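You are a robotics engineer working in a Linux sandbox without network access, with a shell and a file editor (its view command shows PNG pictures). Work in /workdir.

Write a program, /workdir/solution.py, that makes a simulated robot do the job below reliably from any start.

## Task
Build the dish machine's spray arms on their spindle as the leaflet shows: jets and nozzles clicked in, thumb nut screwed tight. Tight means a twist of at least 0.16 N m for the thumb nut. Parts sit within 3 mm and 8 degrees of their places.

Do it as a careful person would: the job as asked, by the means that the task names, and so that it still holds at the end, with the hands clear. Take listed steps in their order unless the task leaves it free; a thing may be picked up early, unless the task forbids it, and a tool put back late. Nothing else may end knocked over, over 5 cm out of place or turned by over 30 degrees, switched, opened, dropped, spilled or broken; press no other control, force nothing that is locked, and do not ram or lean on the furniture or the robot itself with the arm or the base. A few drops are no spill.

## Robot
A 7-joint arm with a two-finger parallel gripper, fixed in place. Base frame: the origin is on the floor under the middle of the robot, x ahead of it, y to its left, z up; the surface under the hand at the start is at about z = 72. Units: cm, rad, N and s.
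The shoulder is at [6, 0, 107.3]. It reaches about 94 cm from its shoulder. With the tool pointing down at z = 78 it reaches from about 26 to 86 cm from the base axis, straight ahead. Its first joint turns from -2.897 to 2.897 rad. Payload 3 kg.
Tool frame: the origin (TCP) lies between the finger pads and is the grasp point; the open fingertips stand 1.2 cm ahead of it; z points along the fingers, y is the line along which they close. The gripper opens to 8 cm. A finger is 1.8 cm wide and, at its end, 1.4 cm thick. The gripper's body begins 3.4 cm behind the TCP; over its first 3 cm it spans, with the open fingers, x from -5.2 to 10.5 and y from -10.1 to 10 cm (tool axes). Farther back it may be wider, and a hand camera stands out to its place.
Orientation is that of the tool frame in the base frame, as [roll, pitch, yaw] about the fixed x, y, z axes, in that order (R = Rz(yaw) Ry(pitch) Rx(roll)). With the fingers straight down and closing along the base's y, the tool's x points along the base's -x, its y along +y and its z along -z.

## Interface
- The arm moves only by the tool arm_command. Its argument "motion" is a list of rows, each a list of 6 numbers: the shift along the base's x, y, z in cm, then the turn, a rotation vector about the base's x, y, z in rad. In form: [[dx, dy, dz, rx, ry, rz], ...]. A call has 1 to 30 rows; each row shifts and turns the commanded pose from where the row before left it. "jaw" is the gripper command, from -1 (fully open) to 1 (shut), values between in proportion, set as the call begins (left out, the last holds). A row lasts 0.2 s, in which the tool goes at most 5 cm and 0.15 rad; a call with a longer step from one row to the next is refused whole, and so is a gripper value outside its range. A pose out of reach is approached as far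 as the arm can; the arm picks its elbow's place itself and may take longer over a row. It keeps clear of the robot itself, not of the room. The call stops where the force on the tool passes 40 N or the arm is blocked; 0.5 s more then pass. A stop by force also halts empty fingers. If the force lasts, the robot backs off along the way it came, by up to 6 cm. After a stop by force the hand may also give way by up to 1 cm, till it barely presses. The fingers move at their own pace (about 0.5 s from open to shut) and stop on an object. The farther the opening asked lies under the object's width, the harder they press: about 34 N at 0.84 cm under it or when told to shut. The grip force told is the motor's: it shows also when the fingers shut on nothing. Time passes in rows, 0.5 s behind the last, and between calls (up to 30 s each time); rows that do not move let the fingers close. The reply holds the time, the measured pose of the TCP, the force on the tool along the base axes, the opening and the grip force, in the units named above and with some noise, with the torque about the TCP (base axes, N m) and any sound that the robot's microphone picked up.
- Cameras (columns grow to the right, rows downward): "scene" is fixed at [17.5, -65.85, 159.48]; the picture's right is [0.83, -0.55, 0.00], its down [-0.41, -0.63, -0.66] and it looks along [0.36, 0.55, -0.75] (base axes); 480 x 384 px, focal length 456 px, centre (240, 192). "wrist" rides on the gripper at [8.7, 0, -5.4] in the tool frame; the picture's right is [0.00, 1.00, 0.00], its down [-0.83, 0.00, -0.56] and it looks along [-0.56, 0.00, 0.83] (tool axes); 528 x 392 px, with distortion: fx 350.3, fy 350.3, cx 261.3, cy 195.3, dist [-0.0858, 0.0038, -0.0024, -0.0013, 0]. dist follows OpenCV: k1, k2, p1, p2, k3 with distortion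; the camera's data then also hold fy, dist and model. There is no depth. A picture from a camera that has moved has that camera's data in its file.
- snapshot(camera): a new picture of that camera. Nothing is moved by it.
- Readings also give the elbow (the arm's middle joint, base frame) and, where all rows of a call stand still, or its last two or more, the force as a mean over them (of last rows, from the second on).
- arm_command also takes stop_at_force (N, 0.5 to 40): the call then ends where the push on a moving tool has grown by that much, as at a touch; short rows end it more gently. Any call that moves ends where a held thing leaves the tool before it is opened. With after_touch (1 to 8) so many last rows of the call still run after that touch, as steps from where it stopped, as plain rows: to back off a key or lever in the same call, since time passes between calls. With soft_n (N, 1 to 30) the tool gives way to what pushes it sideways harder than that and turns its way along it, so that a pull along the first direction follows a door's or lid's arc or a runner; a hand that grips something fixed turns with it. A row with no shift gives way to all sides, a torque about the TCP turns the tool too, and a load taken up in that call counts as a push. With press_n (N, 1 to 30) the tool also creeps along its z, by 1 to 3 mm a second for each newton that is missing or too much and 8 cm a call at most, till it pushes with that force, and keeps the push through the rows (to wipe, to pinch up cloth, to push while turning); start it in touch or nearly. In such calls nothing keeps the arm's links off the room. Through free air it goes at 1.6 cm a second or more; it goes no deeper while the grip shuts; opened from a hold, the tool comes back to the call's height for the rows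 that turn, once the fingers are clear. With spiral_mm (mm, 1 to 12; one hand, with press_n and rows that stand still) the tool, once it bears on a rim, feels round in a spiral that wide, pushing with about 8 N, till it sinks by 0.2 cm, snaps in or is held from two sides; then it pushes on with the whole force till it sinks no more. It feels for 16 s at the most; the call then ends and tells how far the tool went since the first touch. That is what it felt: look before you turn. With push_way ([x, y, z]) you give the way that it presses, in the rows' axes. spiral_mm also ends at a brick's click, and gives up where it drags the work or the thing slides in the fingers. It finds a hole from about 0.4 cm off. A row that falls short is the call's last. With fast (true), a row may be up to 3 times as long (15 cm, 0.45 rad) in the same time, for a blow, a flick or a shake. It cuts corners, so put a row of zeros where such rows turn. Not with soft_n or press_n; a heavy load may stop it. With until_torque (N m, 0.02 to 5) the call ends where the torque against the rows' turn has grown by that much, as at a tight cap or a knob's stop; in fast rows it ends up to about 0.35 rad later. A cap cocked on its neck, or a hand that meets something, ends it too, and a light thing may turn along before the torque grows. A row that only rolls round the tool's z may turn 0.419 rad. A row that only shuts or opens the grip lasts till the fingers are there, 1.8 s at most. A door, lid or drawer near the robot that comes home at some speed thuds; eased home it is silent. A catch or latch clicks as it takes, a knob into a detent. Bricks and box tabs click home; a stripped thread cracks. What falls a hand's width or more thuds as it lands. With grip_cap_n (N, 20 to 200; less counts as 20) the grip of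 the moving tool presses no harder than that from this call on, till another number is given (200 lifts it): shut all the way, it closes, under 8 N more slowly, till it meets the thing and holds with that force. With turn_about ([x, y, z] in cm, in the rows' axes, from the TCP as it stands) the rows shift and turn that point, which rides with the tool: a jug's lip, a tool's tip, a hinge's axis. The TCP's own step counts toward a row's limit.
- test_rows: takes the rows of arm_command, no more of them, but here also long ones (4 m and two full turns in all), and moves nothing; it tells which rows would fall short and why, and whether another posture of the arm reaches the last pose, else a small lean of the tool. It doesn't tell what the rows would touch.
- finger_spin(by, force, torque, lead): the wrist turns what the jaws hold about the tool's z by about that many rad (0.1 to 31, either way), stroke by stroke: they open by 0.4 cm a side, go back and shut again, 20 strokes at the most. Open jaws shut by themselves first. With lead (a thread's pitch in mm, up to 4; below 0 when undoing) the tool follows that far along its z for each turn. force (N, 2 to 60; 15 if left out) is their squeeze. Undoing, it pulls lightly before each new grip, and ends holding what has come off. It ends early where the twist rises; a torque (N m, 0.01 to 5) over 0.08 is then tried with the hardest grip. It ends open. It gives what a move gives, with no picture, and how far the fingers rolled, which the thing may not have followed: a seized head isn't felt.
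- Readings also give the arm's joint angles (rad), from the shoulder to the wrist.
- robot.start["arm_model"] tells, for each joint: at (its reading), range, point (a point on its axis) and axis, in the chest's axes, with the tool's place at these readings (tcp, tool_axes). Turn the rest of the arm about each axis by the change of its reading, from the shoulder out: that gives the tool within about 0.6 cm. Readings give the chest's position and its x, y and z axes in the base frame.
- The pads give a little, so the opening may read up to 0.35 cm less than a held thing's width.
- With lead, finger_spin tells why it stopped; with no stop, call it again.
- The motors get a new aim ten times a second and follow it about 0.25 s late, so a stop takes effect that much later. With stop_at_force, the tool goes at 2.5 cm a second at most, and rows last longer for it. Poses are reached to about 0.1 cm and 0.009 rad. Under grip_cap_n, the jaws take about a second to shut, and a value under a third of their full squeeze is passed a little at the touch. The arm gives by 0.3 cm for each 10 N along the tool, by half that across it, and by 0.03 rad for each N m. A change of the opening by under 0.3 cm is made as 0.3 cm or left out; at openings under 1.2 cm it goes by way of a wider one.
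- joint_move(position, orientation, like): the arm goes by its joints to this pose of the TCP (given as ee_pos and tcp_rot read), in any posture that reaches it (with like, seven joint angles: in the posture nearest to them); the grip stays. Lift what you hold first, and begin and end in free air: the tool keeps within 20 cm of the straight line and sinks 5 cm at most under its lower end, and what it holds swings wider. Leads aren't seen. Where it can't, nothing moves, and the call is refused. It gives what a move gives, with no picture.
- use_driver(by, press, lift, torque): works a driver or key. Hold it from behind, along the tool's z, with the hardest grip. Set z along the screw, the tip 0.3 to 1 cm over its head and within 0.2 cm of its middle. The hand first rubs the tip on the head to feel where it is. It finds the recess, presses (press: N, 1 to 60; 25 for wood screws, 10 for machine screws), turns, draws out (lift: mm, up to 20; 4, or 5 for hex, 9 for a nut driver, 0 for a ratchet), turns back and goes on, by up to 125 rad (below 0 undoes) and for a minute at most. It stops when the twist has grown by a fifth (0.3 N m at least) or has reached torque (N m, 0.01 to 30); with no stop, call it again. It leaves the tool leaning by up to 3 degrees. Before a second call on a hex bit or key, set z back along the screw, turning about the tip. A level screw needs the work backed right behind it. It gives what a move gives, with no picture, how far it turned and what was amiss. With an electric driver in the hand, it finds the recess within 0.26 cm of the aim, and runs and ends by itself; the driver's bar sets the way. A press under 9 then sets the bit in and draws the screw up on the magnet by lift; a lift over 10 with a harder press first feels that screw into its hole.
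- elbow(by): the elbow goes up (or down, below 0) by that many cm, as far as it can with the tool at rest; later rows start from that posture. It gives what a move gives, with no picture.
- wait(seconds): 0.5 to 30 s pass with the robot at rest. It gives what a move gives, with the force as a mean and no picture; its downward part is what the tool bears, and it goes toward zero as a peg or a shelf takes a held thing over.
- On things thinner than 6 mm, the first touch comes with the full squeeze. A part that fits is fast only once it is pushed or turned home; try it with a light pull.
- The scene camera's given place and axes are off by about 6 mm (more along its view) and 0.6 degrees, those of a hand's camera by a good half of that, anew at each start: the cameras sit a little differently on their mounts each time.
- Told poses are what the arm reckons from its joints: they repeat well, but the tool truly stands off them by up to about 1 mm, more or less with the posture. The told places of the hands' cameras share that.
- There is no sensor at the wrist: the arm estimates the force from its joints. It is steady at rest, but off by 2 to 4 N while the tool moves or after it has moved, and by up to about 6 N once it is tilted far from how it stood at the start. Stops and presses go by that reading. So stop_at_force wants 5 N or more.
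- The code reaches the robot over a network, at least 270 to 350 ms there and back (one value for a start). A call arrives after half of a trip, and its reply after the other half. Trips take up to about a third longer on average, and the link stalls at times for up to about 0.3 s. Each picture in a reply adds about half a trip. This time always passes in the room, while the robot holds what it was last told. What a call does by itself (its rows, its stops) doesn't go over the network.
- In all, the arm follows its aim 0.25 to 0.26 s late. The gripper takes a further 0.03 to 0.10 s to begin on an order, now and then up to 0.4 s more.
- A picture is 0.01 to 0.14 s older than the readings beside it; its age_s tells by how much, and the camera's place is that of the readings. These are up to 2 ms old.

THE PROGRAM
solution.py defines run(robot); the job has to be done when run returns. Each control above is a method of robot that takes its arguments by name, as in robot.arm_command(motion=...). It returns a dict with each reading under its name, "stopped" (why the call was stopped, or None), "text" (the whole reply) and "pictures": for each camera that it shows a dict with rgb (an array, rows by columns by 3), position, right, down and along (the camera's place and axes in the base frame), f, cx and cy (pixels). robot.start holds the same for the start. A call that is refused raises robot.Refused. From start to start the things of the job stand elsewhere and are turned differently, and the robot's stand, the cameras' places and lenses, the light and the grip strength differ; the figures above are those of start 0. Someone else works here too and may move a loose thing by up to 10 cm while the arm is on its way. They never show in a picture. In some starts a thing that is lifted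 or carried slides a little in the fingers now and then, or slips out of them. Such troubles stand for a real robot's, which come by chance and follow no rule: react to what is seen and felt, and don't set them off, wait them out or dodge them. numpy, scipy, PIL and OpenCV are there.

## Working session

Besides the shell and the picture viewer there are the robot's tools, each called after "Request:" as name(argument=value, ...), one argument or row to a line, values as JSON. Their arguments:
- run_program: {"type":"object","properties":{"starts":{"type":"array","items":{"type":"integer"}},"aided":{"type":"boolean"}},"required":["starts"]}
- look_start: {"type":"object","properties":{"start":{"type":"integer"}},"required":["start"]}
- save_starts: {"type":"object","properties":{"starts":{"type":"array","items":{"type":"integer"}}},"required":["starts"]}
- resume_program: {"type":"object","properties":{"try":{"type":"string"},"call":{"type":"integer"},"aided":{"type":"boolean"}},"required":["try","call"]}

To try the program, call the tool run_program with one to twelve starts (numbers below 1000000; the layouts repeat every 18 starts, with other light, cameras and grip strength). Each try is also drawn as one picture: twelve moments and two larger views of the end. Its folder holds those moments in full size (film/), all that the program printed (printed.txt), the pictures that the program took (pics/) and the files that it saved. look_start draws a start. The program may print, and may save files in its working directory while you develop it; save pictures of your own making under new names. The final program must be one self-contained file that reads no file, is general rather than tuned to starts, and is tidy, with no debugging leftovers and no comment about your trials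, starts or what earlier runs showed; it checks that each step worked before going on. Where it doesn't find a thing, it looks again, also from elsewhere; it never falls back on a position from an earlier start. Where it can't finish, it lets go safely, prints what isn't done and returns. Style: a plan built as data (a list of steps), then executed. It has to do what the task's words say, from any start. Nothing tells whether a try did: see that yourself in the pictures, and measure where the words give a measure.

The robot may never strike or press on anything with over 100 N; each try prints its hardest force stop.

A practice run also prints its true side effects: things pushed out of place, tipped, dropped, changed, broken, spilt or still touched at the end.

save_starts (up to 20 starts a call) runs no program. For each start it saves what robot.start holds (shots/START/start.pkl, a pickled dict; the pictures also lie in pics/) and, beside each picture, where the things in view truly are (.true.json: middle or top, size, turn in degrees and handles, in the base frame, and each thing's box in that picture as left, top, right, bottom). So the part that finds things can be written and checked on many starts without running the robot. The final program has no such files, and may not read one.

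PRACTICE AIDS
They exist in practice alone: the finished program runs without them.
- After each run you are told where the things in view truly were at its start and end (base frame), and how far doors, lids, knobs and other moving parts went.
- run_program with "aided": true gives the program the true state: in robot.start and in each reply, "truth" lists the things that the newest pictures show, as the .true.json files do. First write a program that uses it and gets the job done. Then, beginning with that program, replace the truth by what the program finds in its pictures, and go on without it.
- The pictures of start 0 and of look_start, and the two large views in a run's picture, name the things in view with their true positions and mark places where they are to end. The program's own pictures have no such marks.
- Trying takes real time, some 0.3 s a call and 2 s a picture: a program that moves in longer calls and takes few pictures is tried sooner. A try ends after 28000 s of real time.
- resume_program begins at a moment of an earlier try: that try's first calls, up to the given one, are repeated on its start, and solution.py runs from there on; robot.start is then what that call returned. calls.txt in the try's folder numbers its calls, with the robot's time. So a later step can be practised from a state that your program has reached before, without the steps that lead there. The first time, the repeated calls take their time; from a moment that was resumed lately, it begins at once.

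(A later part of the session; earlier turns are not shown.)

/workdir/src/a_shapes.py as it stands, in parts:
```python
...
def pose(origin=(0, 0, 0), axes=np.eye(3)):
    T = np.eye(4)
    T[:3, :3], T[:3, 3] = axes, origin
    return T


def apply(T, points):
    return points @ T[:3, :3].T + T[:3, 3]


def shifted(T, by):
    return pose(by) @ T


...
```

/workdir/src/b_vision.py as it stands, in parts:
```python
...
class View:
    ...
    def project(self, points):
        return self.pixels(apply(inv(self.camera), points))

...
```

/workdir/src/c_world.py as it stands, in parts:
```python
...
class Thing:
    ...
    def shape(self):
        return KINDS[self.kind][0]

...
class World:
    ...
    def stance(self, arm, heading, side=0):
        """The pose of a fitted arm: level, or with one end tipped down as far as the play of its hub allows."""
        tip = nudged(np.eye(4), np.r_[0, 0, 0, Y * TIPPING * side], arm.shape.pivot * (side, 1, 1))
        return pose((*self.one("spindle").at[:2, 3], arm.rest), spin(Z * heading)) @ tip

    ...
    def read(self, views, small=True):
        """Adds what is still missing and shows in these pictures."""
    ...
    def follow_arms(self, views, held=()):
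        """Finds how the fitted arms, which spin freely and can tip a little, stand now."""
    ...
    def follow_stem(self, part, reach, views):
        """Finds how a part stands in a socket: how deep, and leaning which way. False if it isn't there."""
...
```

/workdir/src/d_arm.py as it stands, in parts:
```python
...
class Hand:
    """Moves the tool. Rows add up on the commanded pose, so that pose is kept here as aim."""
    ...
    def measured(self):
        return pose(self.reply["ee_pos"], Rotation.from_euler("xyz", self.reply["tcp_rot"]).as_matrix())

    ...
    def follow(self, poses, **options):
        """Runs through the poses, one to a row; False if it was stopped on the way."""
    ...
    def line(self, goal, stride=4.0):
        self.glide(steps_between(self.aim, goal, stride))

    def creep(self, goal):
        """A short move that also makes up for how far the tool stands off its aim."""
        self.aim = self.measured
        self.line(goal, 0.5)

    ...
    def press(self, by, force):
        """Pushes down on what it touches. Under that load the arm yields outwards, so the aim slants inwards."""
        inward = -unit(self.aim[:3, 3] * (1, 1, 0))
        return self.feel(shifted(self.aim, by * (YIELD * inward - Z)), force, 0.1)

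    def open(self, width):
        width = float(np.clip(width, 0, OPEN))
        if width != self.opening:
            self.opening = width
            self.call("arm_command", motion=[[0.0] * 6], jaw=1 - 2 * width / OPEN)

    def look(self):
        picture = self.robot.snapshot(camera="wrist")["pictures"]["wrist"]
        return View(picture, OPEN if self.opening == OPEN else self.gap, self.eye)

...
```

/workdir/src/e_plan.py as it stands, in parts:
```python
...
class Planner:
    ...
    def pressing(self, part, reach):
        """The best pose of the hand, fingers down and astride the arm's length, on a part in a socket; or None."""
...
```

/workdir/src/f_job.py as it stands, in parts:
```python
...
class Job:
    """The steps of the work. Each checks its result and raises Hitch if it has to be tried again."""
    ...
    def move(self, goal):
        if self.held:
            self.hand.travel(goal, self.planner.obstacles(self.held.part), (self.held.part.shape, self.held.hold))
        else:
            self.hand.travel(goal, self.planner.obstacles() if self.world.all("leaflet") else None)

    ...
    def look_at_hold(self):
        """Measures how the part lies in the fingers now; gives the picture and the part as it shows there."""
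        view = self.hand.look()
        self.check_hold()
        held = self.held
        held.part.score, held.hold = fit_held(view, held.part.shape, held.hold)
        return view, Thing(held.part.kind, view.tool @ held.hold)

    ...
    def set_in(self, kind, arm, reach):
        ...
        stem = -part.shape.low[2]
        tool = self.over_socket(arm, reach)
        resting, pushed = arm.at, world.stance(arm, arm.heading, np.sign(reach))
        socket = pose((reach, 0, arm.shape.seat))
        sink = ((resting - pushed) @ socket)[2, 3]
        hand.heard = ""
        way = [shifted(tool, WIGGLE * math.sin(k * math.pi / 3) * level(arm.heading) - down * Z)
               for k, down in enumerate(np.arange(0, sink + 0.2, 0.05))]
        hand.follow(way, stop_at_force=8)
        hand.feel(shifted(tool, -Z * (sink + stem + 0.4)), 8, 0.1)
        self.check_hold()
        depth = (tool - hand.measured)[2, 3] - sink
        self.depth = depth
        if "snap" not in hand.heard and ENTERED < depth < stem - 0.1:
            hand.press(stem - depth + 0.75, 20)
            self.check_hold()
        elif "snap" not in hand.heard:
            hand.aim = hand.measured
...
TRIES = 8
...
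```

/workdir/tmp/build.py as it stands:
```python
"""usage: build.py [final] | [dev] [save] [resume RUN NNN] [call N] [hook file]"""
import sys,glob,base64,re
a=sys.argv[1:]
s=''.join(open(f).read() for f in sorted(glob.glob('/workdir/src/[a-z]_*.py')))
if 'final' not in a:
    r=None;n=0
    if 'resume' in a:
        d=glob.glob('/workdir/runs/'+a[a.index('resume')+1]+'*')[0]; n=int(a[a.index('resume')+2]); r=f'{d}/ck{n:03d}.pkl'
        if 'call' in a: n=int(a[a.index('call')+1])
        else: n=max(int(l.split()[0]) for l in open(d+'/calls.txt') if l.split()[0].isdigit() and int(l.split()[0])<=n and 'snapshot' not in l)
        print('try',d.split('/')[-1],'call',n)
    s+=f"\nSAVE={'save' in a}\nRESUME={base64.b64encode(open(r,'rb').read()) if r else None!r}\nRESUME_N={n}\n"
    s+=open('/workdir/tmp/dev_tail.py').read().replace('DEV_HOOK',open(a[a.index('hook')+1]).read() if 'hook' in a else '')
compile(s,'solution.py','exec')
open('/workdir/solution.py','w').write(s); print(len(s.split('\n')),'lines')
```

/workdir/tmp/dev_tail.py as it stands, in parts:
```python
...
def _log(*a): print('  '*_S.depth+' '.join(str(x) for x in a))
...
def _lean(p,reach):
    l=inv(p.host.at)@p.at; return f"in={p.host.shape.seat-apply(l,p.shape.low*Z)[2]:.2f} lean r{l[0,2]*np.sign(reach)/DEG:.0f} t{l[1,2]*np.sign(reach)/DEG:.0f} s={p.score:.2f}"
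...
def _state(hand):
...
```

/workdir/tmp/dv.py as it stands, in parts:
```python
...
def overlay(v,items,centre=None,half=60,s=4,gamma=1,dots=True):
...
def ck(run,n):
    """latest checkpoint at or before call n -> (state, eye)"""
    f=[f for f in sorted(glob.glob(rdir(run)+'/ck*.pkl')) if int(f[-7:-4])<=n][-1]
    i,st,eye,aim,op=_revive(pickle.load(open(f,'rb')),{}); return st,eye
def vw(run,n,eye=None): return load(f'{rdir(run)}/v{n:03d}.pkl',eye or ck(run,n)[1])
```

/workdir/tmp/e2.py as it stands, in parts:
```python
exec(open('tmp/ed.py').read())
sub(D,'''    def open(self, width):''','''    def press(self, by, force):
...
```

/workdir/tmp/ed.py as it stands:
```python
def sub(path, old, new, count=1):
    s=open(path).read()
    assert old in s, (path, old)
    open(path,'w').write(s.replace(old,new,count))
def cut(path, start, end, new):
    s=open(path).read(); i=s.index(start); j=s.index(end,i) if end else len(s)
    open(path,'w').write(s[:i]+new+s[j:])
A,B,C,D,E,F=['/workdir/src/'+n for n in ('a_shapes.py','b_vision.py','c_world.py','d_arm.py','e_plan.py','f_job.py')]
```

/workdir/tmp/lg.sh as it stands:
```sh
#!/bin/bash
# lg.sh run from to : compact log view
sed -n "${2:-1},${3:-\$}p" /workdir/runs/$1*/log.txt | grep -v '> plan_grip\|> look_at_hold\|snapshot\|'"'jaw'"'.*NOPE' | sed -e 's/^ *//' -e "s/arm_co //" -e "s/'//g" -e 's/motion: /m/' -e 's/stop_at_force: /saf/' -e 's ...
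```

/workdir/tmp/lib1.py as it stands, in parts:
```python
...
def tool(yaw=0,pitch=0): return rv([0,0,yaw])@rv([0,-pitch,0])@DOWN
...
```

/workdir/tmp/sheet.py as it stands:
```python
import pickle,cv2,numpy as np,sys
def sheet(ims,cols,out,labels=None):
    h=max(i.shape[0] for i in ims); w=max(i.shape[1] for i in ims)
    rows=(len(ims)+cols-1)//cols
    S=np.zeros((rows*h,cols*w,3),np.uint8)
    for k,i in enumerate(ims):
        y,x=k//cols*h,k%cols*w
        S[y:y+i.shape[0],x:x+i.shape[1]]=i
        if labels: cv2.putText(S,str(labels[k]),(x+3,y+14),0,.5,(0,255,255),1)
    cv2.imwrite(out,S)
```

```bash
cd /workdir && cat > tmp/ins.sh <<'E'
#!/bin/bash
# insertion digest
grep -h "TRUTH\|= over_socket\|follow_stem\|= set_in\|> set_in\|HITCH \(set_in\|press_home\)\|= look_at_hold.*NOPE" /workdir/runs/$1*/log.txt | sed -e 's/^ *//' -e 's/> set_in \([a-z ]*\) \(wash\|rinse\) arm.* \([-0-9.]*\)$/>> \1 \3/' -e 's/= over_socket .* pitch=\(\S*\) ERR \(.*\) rel/ over p\1 \2 rel/' -e 's/TRUTH //' -e 's/([0-9.]*s)//' -e 's/  */ /g' | cut -c1-110
E
chmod +x tmp/ins.sh; tmp/ins.sh 026 | head -50; W=150 tmp/lg.sh 026 | sed -n '18,45p'
```

```text
>> nozzle -11.0
 over p-87 [-0.04 0.05 0.28] rel=50 
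set_in feel 8 t4 a4 y-135 r11.10 tan0.07 in0.39 
set_in press 20 t4 a4 y-134 r11.10 tan-0.12 in0.39 
= set_in depth=0.18 
= follow_stem True in=0.19 lean r10 t1 s=0.82 
= follow_stem True in=0.13 lean r9 t1 s=0.82 
press_home feel 6 t90 a0 y-134 r12.37 tan-0.15 in0.47 
= follow_stem False in=0.13 lean r9 t1 s=0.39 
!! HITCH press_home the nozzle has fallen out of its socket
>> nozzle -11.0
 over p-87 [0.05 0.01 0.23] rel=50 
set_in feel 8 t4 a5 y-134 r11.31 tan-0.20 in-0.49 
!! HITCH set_in the nozzle missed its socket
>> nozzle -11.0
 over p-87 [0.03 0.09 0.25] rel=50 
set_in feel 8 t4 a5 y-135 r11.03 tan0.14 in-0.47 
!! HITCH set_in the nozzle missed its socket
>> nozzle -11.0
 over p-87 [ 0.03 -0.02 0.22] rel=51 
set_in feel 8 t3 a5 y-134 r10.96 tan-0.12 in-0.56 
!! HITCH set_in the nozzle missed its socket
>> nozzle -11.0
 over p-87 [-0.05 0.02 0.17] rel=50 
set_in feel 8 t3 a5 y-134 r11.31 tan-0.06 in-0.50 
!! HITCH set_in the nozzle missed its socket
>> nozzle -11.0
 over p-87 [-0.01 0.01 0.24] rel=49 
set_in feel 8 t4 a5 y-134 r11.10 tan0.02 in-0.58 
!! HITCH set_in the nozzle missed its socket
>> nozzle -11.0
 over p-87 [ 0.03 -0.03 0.27] rel=50 
set_in feel 8 t4 a5 y-134 r10.96 tan0.02 in-0.46 
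!! HITCH set_in the nozzle missed its socket
>> nozzle -11.0
 over p-87 [0.01 0.04 0.27] rel=50 
set_in feel 8 t3 a5 y-134 r10.96 tan0.02 in-0.46 
!! HITCH set_in the nozzle missed its socket
#281 {m7} p=[42.56, 27.67, 78.46] F=[-2.0, -0.7, 0.7] gap=1.37 
= look_at_hold o=[-1.02 -0. 0.66] pitch=-84.5 y=-0.00 nozzle@[43.13 28.04 77.85] tilt=89 s=0.84 | err=[-0.07 0.04 0.05] ttilt=90 tyaw=120.0 (0.1s)
> over_socket rinse arm@[66.58 -0.93 82.06] tilt=0 s=0.08 yaw=-134.1 | err=[ 0.08 0.07 -0.04] ttilt=0 tyaw=-134.0 -11.0
#283 {m26} p=[73.55, 12.3, 88.52] F=[-1.6, -2.1, 0.3] gap=1.37 
= look_at_hold o=[-1.02 -0. 0.66] pitch=-84.5 y=-0.00 nozzle@[73.59 11.76 87.83] tilt=4 s=0.81 | err=[-0.01 0.16 0.23] ttilt=4 tyaw=100.0 (0.1s)
= follow_arms wash arm s=0.81 yaw=-46.1 | err=[ 0.03 -0.06 0. ] ttilt=0 tyaw=134.0; rinse arm s=0.61 yaw=-134.0 | err=[ 0.05 -0.03 -0.04] ttilt=0 tyaw
#285 {m5} p=[73.42, 12.17, 85.31] F=[-0.9, -2.7, -1.8] gap=1.37 
= look_at_hold o=[-1.01 -0. 0.66] pitch=-84.6 y=-0.00 nozzle@[73.46 11.63 84.63] tilt=4 s=0.81 | err=[0.06 0.13 0.13] ttilt=4 tyaw=100.0 (0.1s)
= follow_arms wash arm s=0.79 yaw=-46.1 | err=[ 0.01 -0.06 -0. ] ttilt=0 tyaw=134.0; rinse arm s=0.63 yaw=-134.0 | err=[ 0.07 0.03 -0.03] ttilt=0 tyaw
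#287 {m6} p=[74.21, 7.67, 85.23] F=[-0.5, -1.7, -0.2] gap=1.37 
#288 {m3} p=[74.29, 7.56, 84.85] F=[0.3, -3.0, 1.3] gap=1.37 
#289 {m3} p=[74.2, 7.65, 84.54] F=[-1.5, -0.1, 0.1] gap=1.37 
= over_socket [74.24 7.6 84.26] head=98 pitch=-87 ERR [-0.04 0.05 0.28] rel=50 (0.9s)
#290 {m17, safnp.int64(8)} p=[74.29, 7.54, 83.68] F=[-0.3, -2.2, 4.0] gap=1.37 stopped in row 17 
#291 {m14, safnp.int64(8)} p=[74.27, 7.55, 83.47] F=[-1.6, -1.2, 0.9] gap=1.37 stopped in row 9 
TRUTH set_in feel 8 t4 a4 y-135 r11.10 tan0.07 in0.39 
#293 {m15, safnp.int64(9)} p=[74.25, 7.57, 83.48] F=[-2.5, -2.6, 2.1] gap=1.37 stopped in row 5 
TRUTH set_in press 20 t4 a4 y-134 r11.10 tan-0.12 in0.39 
#295 {m7} p=[74.26, 7.55, 83.98] F=[-0.7, -1.4, -1.6] gap=1.37 
#296 {m1, jaw: np.float64(0.44)} p=[74.26, 7.54, 83.97] F=[-0.7, -1.1, -2.0] gap=2.27 
#297 {m7} p=[74.17, 7.56, 86.39] F=[-1.4, -0.8, 1.4] gap=2.27 
= set_in depth=0.18 (3.9s)
> press_home nozzle@[74.22 6.94 83.2 ] tilt=0 s=0.81 | err=[-0.08 0.04 0.6 ] ttilt=4 tyaw=100.0 -11.0
#298 {m17} p=[74.27, 6.9, 89.28] F=[-1.0, 3.6, -1.0] gap=2.27 
#299 {m1, jaw: np.float64(0.74)} p=[74.27, 6.9, 89.28] F=[-0.9, 3.7, -1.1] gap=1.09 
= follow_arms wash arm s=0.20 yaw=-46.1 | err=[ 0.11 -0.06 -0. ] ttilt=0 tyaw=134.0; rinse arm s=0.61 yaw=-134.7 | err=[-0.02 -0.05 -0.04] ttilt=0 tya
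= follow_stem True in=0.19 lean r10 t1 s=0.82 (0.1s)
#301 {m5} p=[74.57, 7.27, 86.63] F=[-2.9, 3.2, 0.5] gap=1.09 
```

```bash
cd /workdir && export OMP_NUM_THREADS=1 && W=150 tmp/lg.sh 026 | sed -n '46,58p'; cat > tmp/t4.py <<'E'
exec(open('/workdir/tmp/dv.py').read())
run=sys.argv[1]; eye=ck(run,int(sys.argv[2]))[1]
ims=[]
for n in map(int,sys.argv[2:]):
    v=vw(run,n,eye); ims.append(overlay(v,[],centre=np.array([v.project(apply(v.tool,Z*2))]).ravel(),half=(70,80),s=3))
    print(n,[(x['centre'],x['tilt']) for x in v.d['truth'] if norm(v.tool[:3,3]-x['centre'])<9 and ('nozzle' in x['name'] or 'jet' in x['name'])][:2])
cv2.imwrite('tmp/a.png',np.hstack(ims))
E
python tmp/t4.py 026 300 302 308
```

```text
= follow_arms wash arm s=0.14 yaw=-46.1 | err=[ 0.11 -0.06 -0. ] ttilt=0 tyaw=134.0; rinse arm s=0.63 yaw=-134.5 | err=[ 0.02 -0.06 -0.03] ttilt=0 tya
= follow_stem True in=0.13 lean r9 t1 s=0.82 (0.1s)
#303 {m4} p=[74.51, 7.0, 86.15] F=[-0.2, 1.3, 2.0] gap=1.09 
#304 {m3} p=[74.46, 7.08, 85.94] F=[-1.2, 2.9, 0.0] gap=1.09 
#305 {m7} p=[74.43, 7.08, 85.49] F=[-0.8, 3.5, 1.9] gap=1.09 
#306 {m5} p=[74.28, 6.91, 85.49] F=[-1.1, 3.0, 0.4] gap=1.09 
#307 {m21, safnp.int64(6)} p=[74.41, 6.88, 84.91] F=[-0.4, 4.0, -0.1] gap=1.01 stopped in row 10 
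TRUTH press_home feel 6 t90 a0 y-134 r12.37 tan-0.15 in0.47 
= follow_arms wash arm s=0.21 yaw=-46.1 | err=[ 0.11 -0.06 -0. ] ttilt=0 tyaw=134.0; rinse arm s=0.69 yaw=-134.3 | err=[ 0.04 -0.04 -0.01] ttilt=0 tya
= follow_stem False in=0.13 lean r9 t1 s=0.39 (0.1s)
!! HITCH press_home the nozzle has fallen out of its socket
!! HITCH plug the nozzle has fallen out of its socket
second nozzle in the rinse arm: the nozzle has fallen out of its socket
300 [([74.3, 7.0, 83.4], 10)]
302 [([74.3, 7.0, 83.4], 10)]
308 [([75.2, 7.8, 83.2], 90)]
```

View /workdir/tmp/a.png

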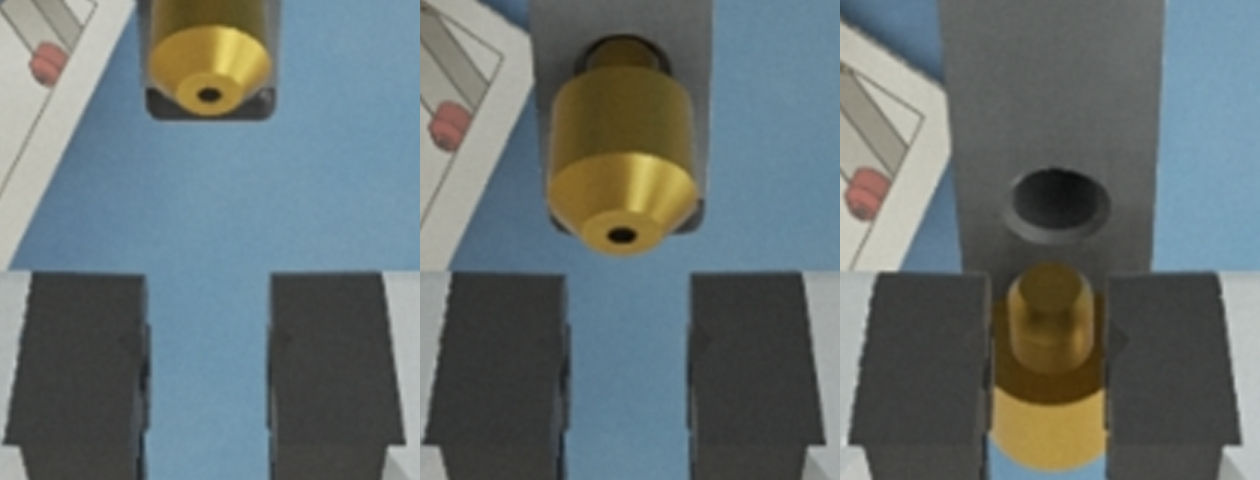

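```bash
cd /workdir && python - <<'E'
exec(open('tmp/ed.py').read())
sub(F,'''        hand.follow(way, stop_at_force=8)
''','''        hand.follow(way, stop_at_force=14)
''')
E
cat > tmp/hk6.py <<'E'
PLAN=PLAN[:15]; TRIES=3
_p=Hand.press
def _pp(self,by,force):
    who=_sys._getframe(1).f_code.co_name
    r=_p(self,by,9 if who=='set_in' else force); self.look(); _log('TRUTH',who,'press',force,_state(self),'SNAP' if 'snap' in self.heard else ''); return r
Hand.press=_pp
def ph(self,part,reach):
    hand, world, arm = self.hand, self.world, part.host
    def see(tag):
        v=[hand.look()]; world.follow_arms(v); ok=world.follow_stem(part,reach,v)
        d=(hand.measured[:3,3]-apply(part.at,Z*part.shape.high[2]))
        _log('TRUTH',tag,'|',_lean(part,reach),'|',_state(hand),'rel',d@arm.at[:3,:3]*(np.sign(reach),np.sign(reach),1),'SNAP' if 'snap' in hand.heard else '')
        if not ok: raise SystemError
    tool = self.planner.pressing(part, reach); self.move(shifted(tool, Z * 3))
    for gap in (0,0,1.05,1.05,0):
        hand.open(gap); see(f'=== gap {gap}')
        tool = pose(apply(part.at,Z*part.shape.high[2]) + (1.15-.18*(gap>0)) * Z, tool[:3, :3])
        for up in (0.6, 0.35): hand.creep(shifted(tool, Z * up))
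        hand.line(shifted(tool, -0.35 * Z), 0.08); see('touch')
        for k in range(2):
            upright = world.stance(arm, arm.heading, np.sign(reach)) @ pose((reach, 0, arm.shape.seat + 0.4))
            hand.line(shifted(hand.aim, apply(upright - part.at, Z * part.shape.high[2]) * (1, 1, 0)), 0.08); see('drag')
            _p(hand,1.2,6); see('6N')
        if gap==0 and self.__dict__.setdefault('cnt',0)%3==2:
            hand.press(2,26); see('press')
            if 'snap' not in hand.heard: hand.press(2,30); see('press')
        self.cnt+=gap==0
        hand.aim=hand.measured; hand.line(shifted(hand.aim,Z*2),.3)
Job.press_home=ph
E
python tmp/build.py save resume 017_start26 273 hook tmp/hk6.py
```

```text
try 017_start26 call 272
2291 lines
```

Request:
resume_program(
  try="017_start26",
  call=272,
  aided=true,
)

```text
start 26: the program ran to its end; ended at 700 s after 40 calls; force stops 0; side effects: none; picture: runs/027_start26/film.png
truly, at the start (base frame, cm): arm bearing middle [49.8, 19.1, 72.5], turned 116.0 degrees; wash arm middle [62.7, 5.8, 73.2], turned -170.0 degrees; arm spacer middle [71.7, 15.9, 73.1], turned -65.0 degrees; rinse arm middle [44.5, -27.8, 73.0], turned 64.0 degrees; thrust washer middle [65.3, -31.0, 74.8], turned -90.0 degrees; red jet middle [51.4, 36.7, 73.0], turned 42.0 degrees; blue jet middle [64.4, 38.8, 73.0], turned 125.0 degrees; blue jet middle [76.4, 20.6, 73.0], turned 175.0 degrees; red jet middle [54.1, -2.5, 73.0], turned 149.0 degrees; rinse nozzle middle [54.8, -7.7, 72.7], turned -125.0 degrees; rinse nozzle middle [70.7, -14.3, 72.7], turned 0.0 degrees; rinse nozzle middle [78.0, -21.4, 72.7], turned -86.0 degrees; rinse nozzle middle [72.7, -33.6, 72.7], turned 71.0 degrees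; thumb nut middle [68.4, -39.9, 72.8], turned -30.0 degrees
truly, at the end (base frame, cm): wash arm middle [66.4, -1.0, 77.7], turned 134.0 degrees; arm spacer middle [66.5, -1.0, 80.0], turned -68.0 degrees; rinse arm middle [66.4, -1.0, 82.1], turned -129.0 degrees; thrust washer middle [65.3, -31.0, 74.8], turned -90.0 degrees; red jet middle [75.1, -9.9, 78.6], turned -127.0 degrees; blue jet middle [61.9, 3.7, 78.6], turned -137.0 degrees; red jet middle [57.8, 8.0, 78.6], turned 149.0 degrees; rinse nozzle middle [72.1, 0.1, 72.8], turned -163.0 degrees; rinse nozzle middle [49.2, -41.1, 72.8], turned -120.0 degrees; rinse nozzle middle [38.5, -50.2, 72.8], turned -150.0 degrees; rinse nozzle middle [63.0, -5.3, 82.9], turned 137.0 degrees; thumb nut middle [68.4, -39.9, 72.8], turned -30.0 degrees; spray arm leaflet middle [91.4, -9.9, 85.3], turned -87.0 degrees; jet rack middle [62.5, 25.0, 73.2], turned -90.0 degrees; nozzle rack middle [62.5, -27.0, 73.3], turned -90.0 degrees
second nozzle in the rinse arm: the nozzle missed its socket
    hand.open(gap); see(f'=== gap {gap}')
                    ~~~^^^^^^^^^^^^^^^^^^
  File "solution.py", line 2233, in see
    if not ok: raise SystemError
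               ^^^^^^^^^^^^^^^^^
SystemError
```

```bash
cd /workdir && tmp/ins.sh 027 | grep -v "= follow_stem" | head -90
```

```text
>> nozzle -11.0
 over p-87 [-0.05 -0. 0.23] rel=50 
set_in feel 8 t4 a5 y-137 r11.17 tan0.39 in-0.08 
!! HITCH set_in the nozzle missed its socket
>> nozzle -11.0
 over p-87 [-0.11 0. 0.26] rel=50 
set_in feel 8 t3 a4 y-129 r10.93 tan-1.57 in0.90 
set_in press 20 t4 a5 y-129 r10.91 tan-1.72 in0.74 
= set_in depth=0.68 
=== gap 0 | in=0.39 lean r-0 t-0 s=0.13 | t0 a0 y134 r6.51 tan-0.03 in1.00 rel [-0.13 -1.42 3.91] 
```

```bash
cd /workdir && grep -h "TEST" runs/022_start26/log.txt | grep steps | sed -e 's/^ *TEST 11 //' -e 's/ t[0-9]* / /g' -e 's/ r1[0-9.]*//g' -e 's/z8//g' -e 's/ | /|/g' | cut -c1-175 | sed -n '1,16p'
```

```text
(0, 0) steps D=0.44 3.7 a0 y-134|3.5 a1 y-134|3.3 a2 y-134|3.2 a3 y-134|3.0 a4 y-134|2.9 a4 y-134|2.8 a4 y-134|2.8 a4 y-134|2.7 a4 y-134|2.7 a4 y-134|2.6 a4 y-134
(0, 0.15) steps D=0.28 4.0 a0 y-134|3.6 a0 y-134|3.5 a1 y-134|3.4 a2 y-134|3.2 a3 y-134|3.0 a4 y-134|2.9 a4 y-134|2.8 a4 y-134|2.7 a5 y-134|2.7 a5 y-134|2.6 a5 y-133
(0, -0.15) steps D=0.54 3.9 a0 y-134|3.7 a0 y-134|3.6 a0 y-134|3.4 a1 y-134|3.3 a0 y-143|3.2 a0 y-143|3.0 a1 y-143|2.8 a2 y-143|2.7 a2 y-143|2.5 a3 y-143|2.4 a4 y-142
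(0.15, 0) steps D=0.51 4.0 a0 y-142|3.6 a0 y-142|3.5 a1 y-142|3.3 a2 y-142|3.2 a2 y-142|3.0 a3 y-142|2.9 a4 y-142|2.9 a4 y-142|2.7 a4 y-142|2.7 a5 y-142|2.5 a5 y-142
(-0.15, 0) steps D=0.36 3.9 a0 y-142|3.7 a0 y-142|3.6 a1 y-142|3.5 a1 y-142|3.3 a2 y-142|3.2 a3 y-142|3.0 a4 y-142|2.9 a4 y-142|2.8 a4 y-142|2.7 a5 y-142|2.6 a4 y-142
(0, 0) steps D=0.21 3.7 a0 y-127|3.4 a2 y-127|3.3 a2 y-126|3.2 a3 y-126|3.0 a4 y-127|2.9 a4 y-127|2.8 a4 y-127|2.7 a4 y-126|2.6 a5 y-126|2.6 a5 y-126|2.5 a4 y-126
(0, 0.15) steps D=0.25 3.6 a0 y-126|3.5 a1 y-126|3.3 a2 y-126|3.2 a3 y-126|3.1 a4 y-126|2.9 a4 y-126|2.8 a4 y-126|2.7 a4 y-126|2.7 a5 y-126|2.6 a5 y-126|2.5 a4 y-125
(0, -0.15) steps D=0.66 3.7 a1 y-143|3.5 a0 y-143|3.3 a0 y-143|3.2 a0 y-143|3.1 a0 y-143|2.9 a0 y-143|2.7 a0 y-143|2.6 a1 y-143|2.4 a2 y-143|2.3 a2 y-143|2.0 a4 y-143
(0.15, 0) steps D=0.70 3.7 a0 y-143|3.5 a0 y-154|3.4 a0 y-154|3.2 a0 y-154|3.1 a0 y-154|2.9 a0 y-154|2.8 a0 y-154|2.6 a1 y-154|2.4 a2 y-154|2.3 a3 y-154|2.1 a4 y-154
(-0.15, 0) steps D=0.33 3.7 a0 y-154|3.5 a1 y-154|3.4 a2 y-154|3.2 a3 y-154|3.1 a4 y-154|3.0 a4 y-154|2.9 a4 y-154|2.8 a4 y-154|2.8 a4 y-154|2.7 a4 y-154|2.5 a5 y-154
(0, 0) steps D=0.55 3.7 a0 y-155|3.5 a1 y-157|3.3 a2 y-157|3.2 a3 y-150|3.0 a4 y-150|3.0 a4 y-150|2.9 a5 y-150|2.8 a5 y-150|2.7 a5 y-149|2.7 a5 y-150|2.8 a5 y-149
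(0, 0) steps D=0.78 3.7 a1 y-149|3.5 a0 y-163|3.3 a0 y-163|3.2 a0 y-163|3.0 a0 y-163|2.8 a0 y-163|2.7 a0 y-163|2.5 a1 y-163|2.4 a1 y-163|2.3 a2 y-163|1.9 a4 y-162
(0, 0.15) steps D=0.08 3.7 a0 y-162|3.5 a1 y-155|3.3 a2 y-155|3.2 a3 y-155|3.1 a4 y-155|3.0 a4 y-155|2.9 a5 y-155|2.8 a5 y-155|2.8 a5 y-155|2.7 a6 y-154|2.8 a5 y-154
(0, -0.15) steps D=1.42 3.8 a4 y-155|3.7 a0 y-155|3.5 a0 y-155|3.4 a0 y-177|3.2 a0 y-177|3.1 a0 y-177|2.9 a0 y-177|2.8 a0 y-177|2.6 a0 y-177|2.5 a0 y-177|1.5 a0 y-177
(0.15, 0) steps D=0.33 3.8 a0 y-177|3.6 a0 y-177|3.4 a1 y-177|3.3 a2 y-177|3.1 a3 y-177|3.0 a4 y-177|2.8 a4 y-178|2.8 a5 y-178|2.7 a5 y-178|2.6 a5 y-178|2.5 a5 y-178
(-0.15, 0) steps D=0.35 3.8 a0 y-178|3.6 a1 y-178|3.5 a1 y-178|3.3 a2 y-178|3.1 a3 y-178|3.0 a4 y-178|2.9 a4 y-178|2.8 a5 y-178|2.7 a5 y-178|2.6 a5 y-178|2.5 a5 y-178
```

```bash
cd /workdir && wc -l src/* && ls runs | tail -15
```

```text
   265 src/a_shapes.py
   337 src/b_vision.py
   316 src/c_world.py
   302 src/d_arm.py
   340 src/e_plan.py
   566 src/f_job.py
  2126 total
015_start3
016_start3
017_start21
017_start26
017_start32
018_start26
019_start26
020_start26
021_start26
022_start26
023_start26
024_start26
025_start26
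026_start26
027_start26
```

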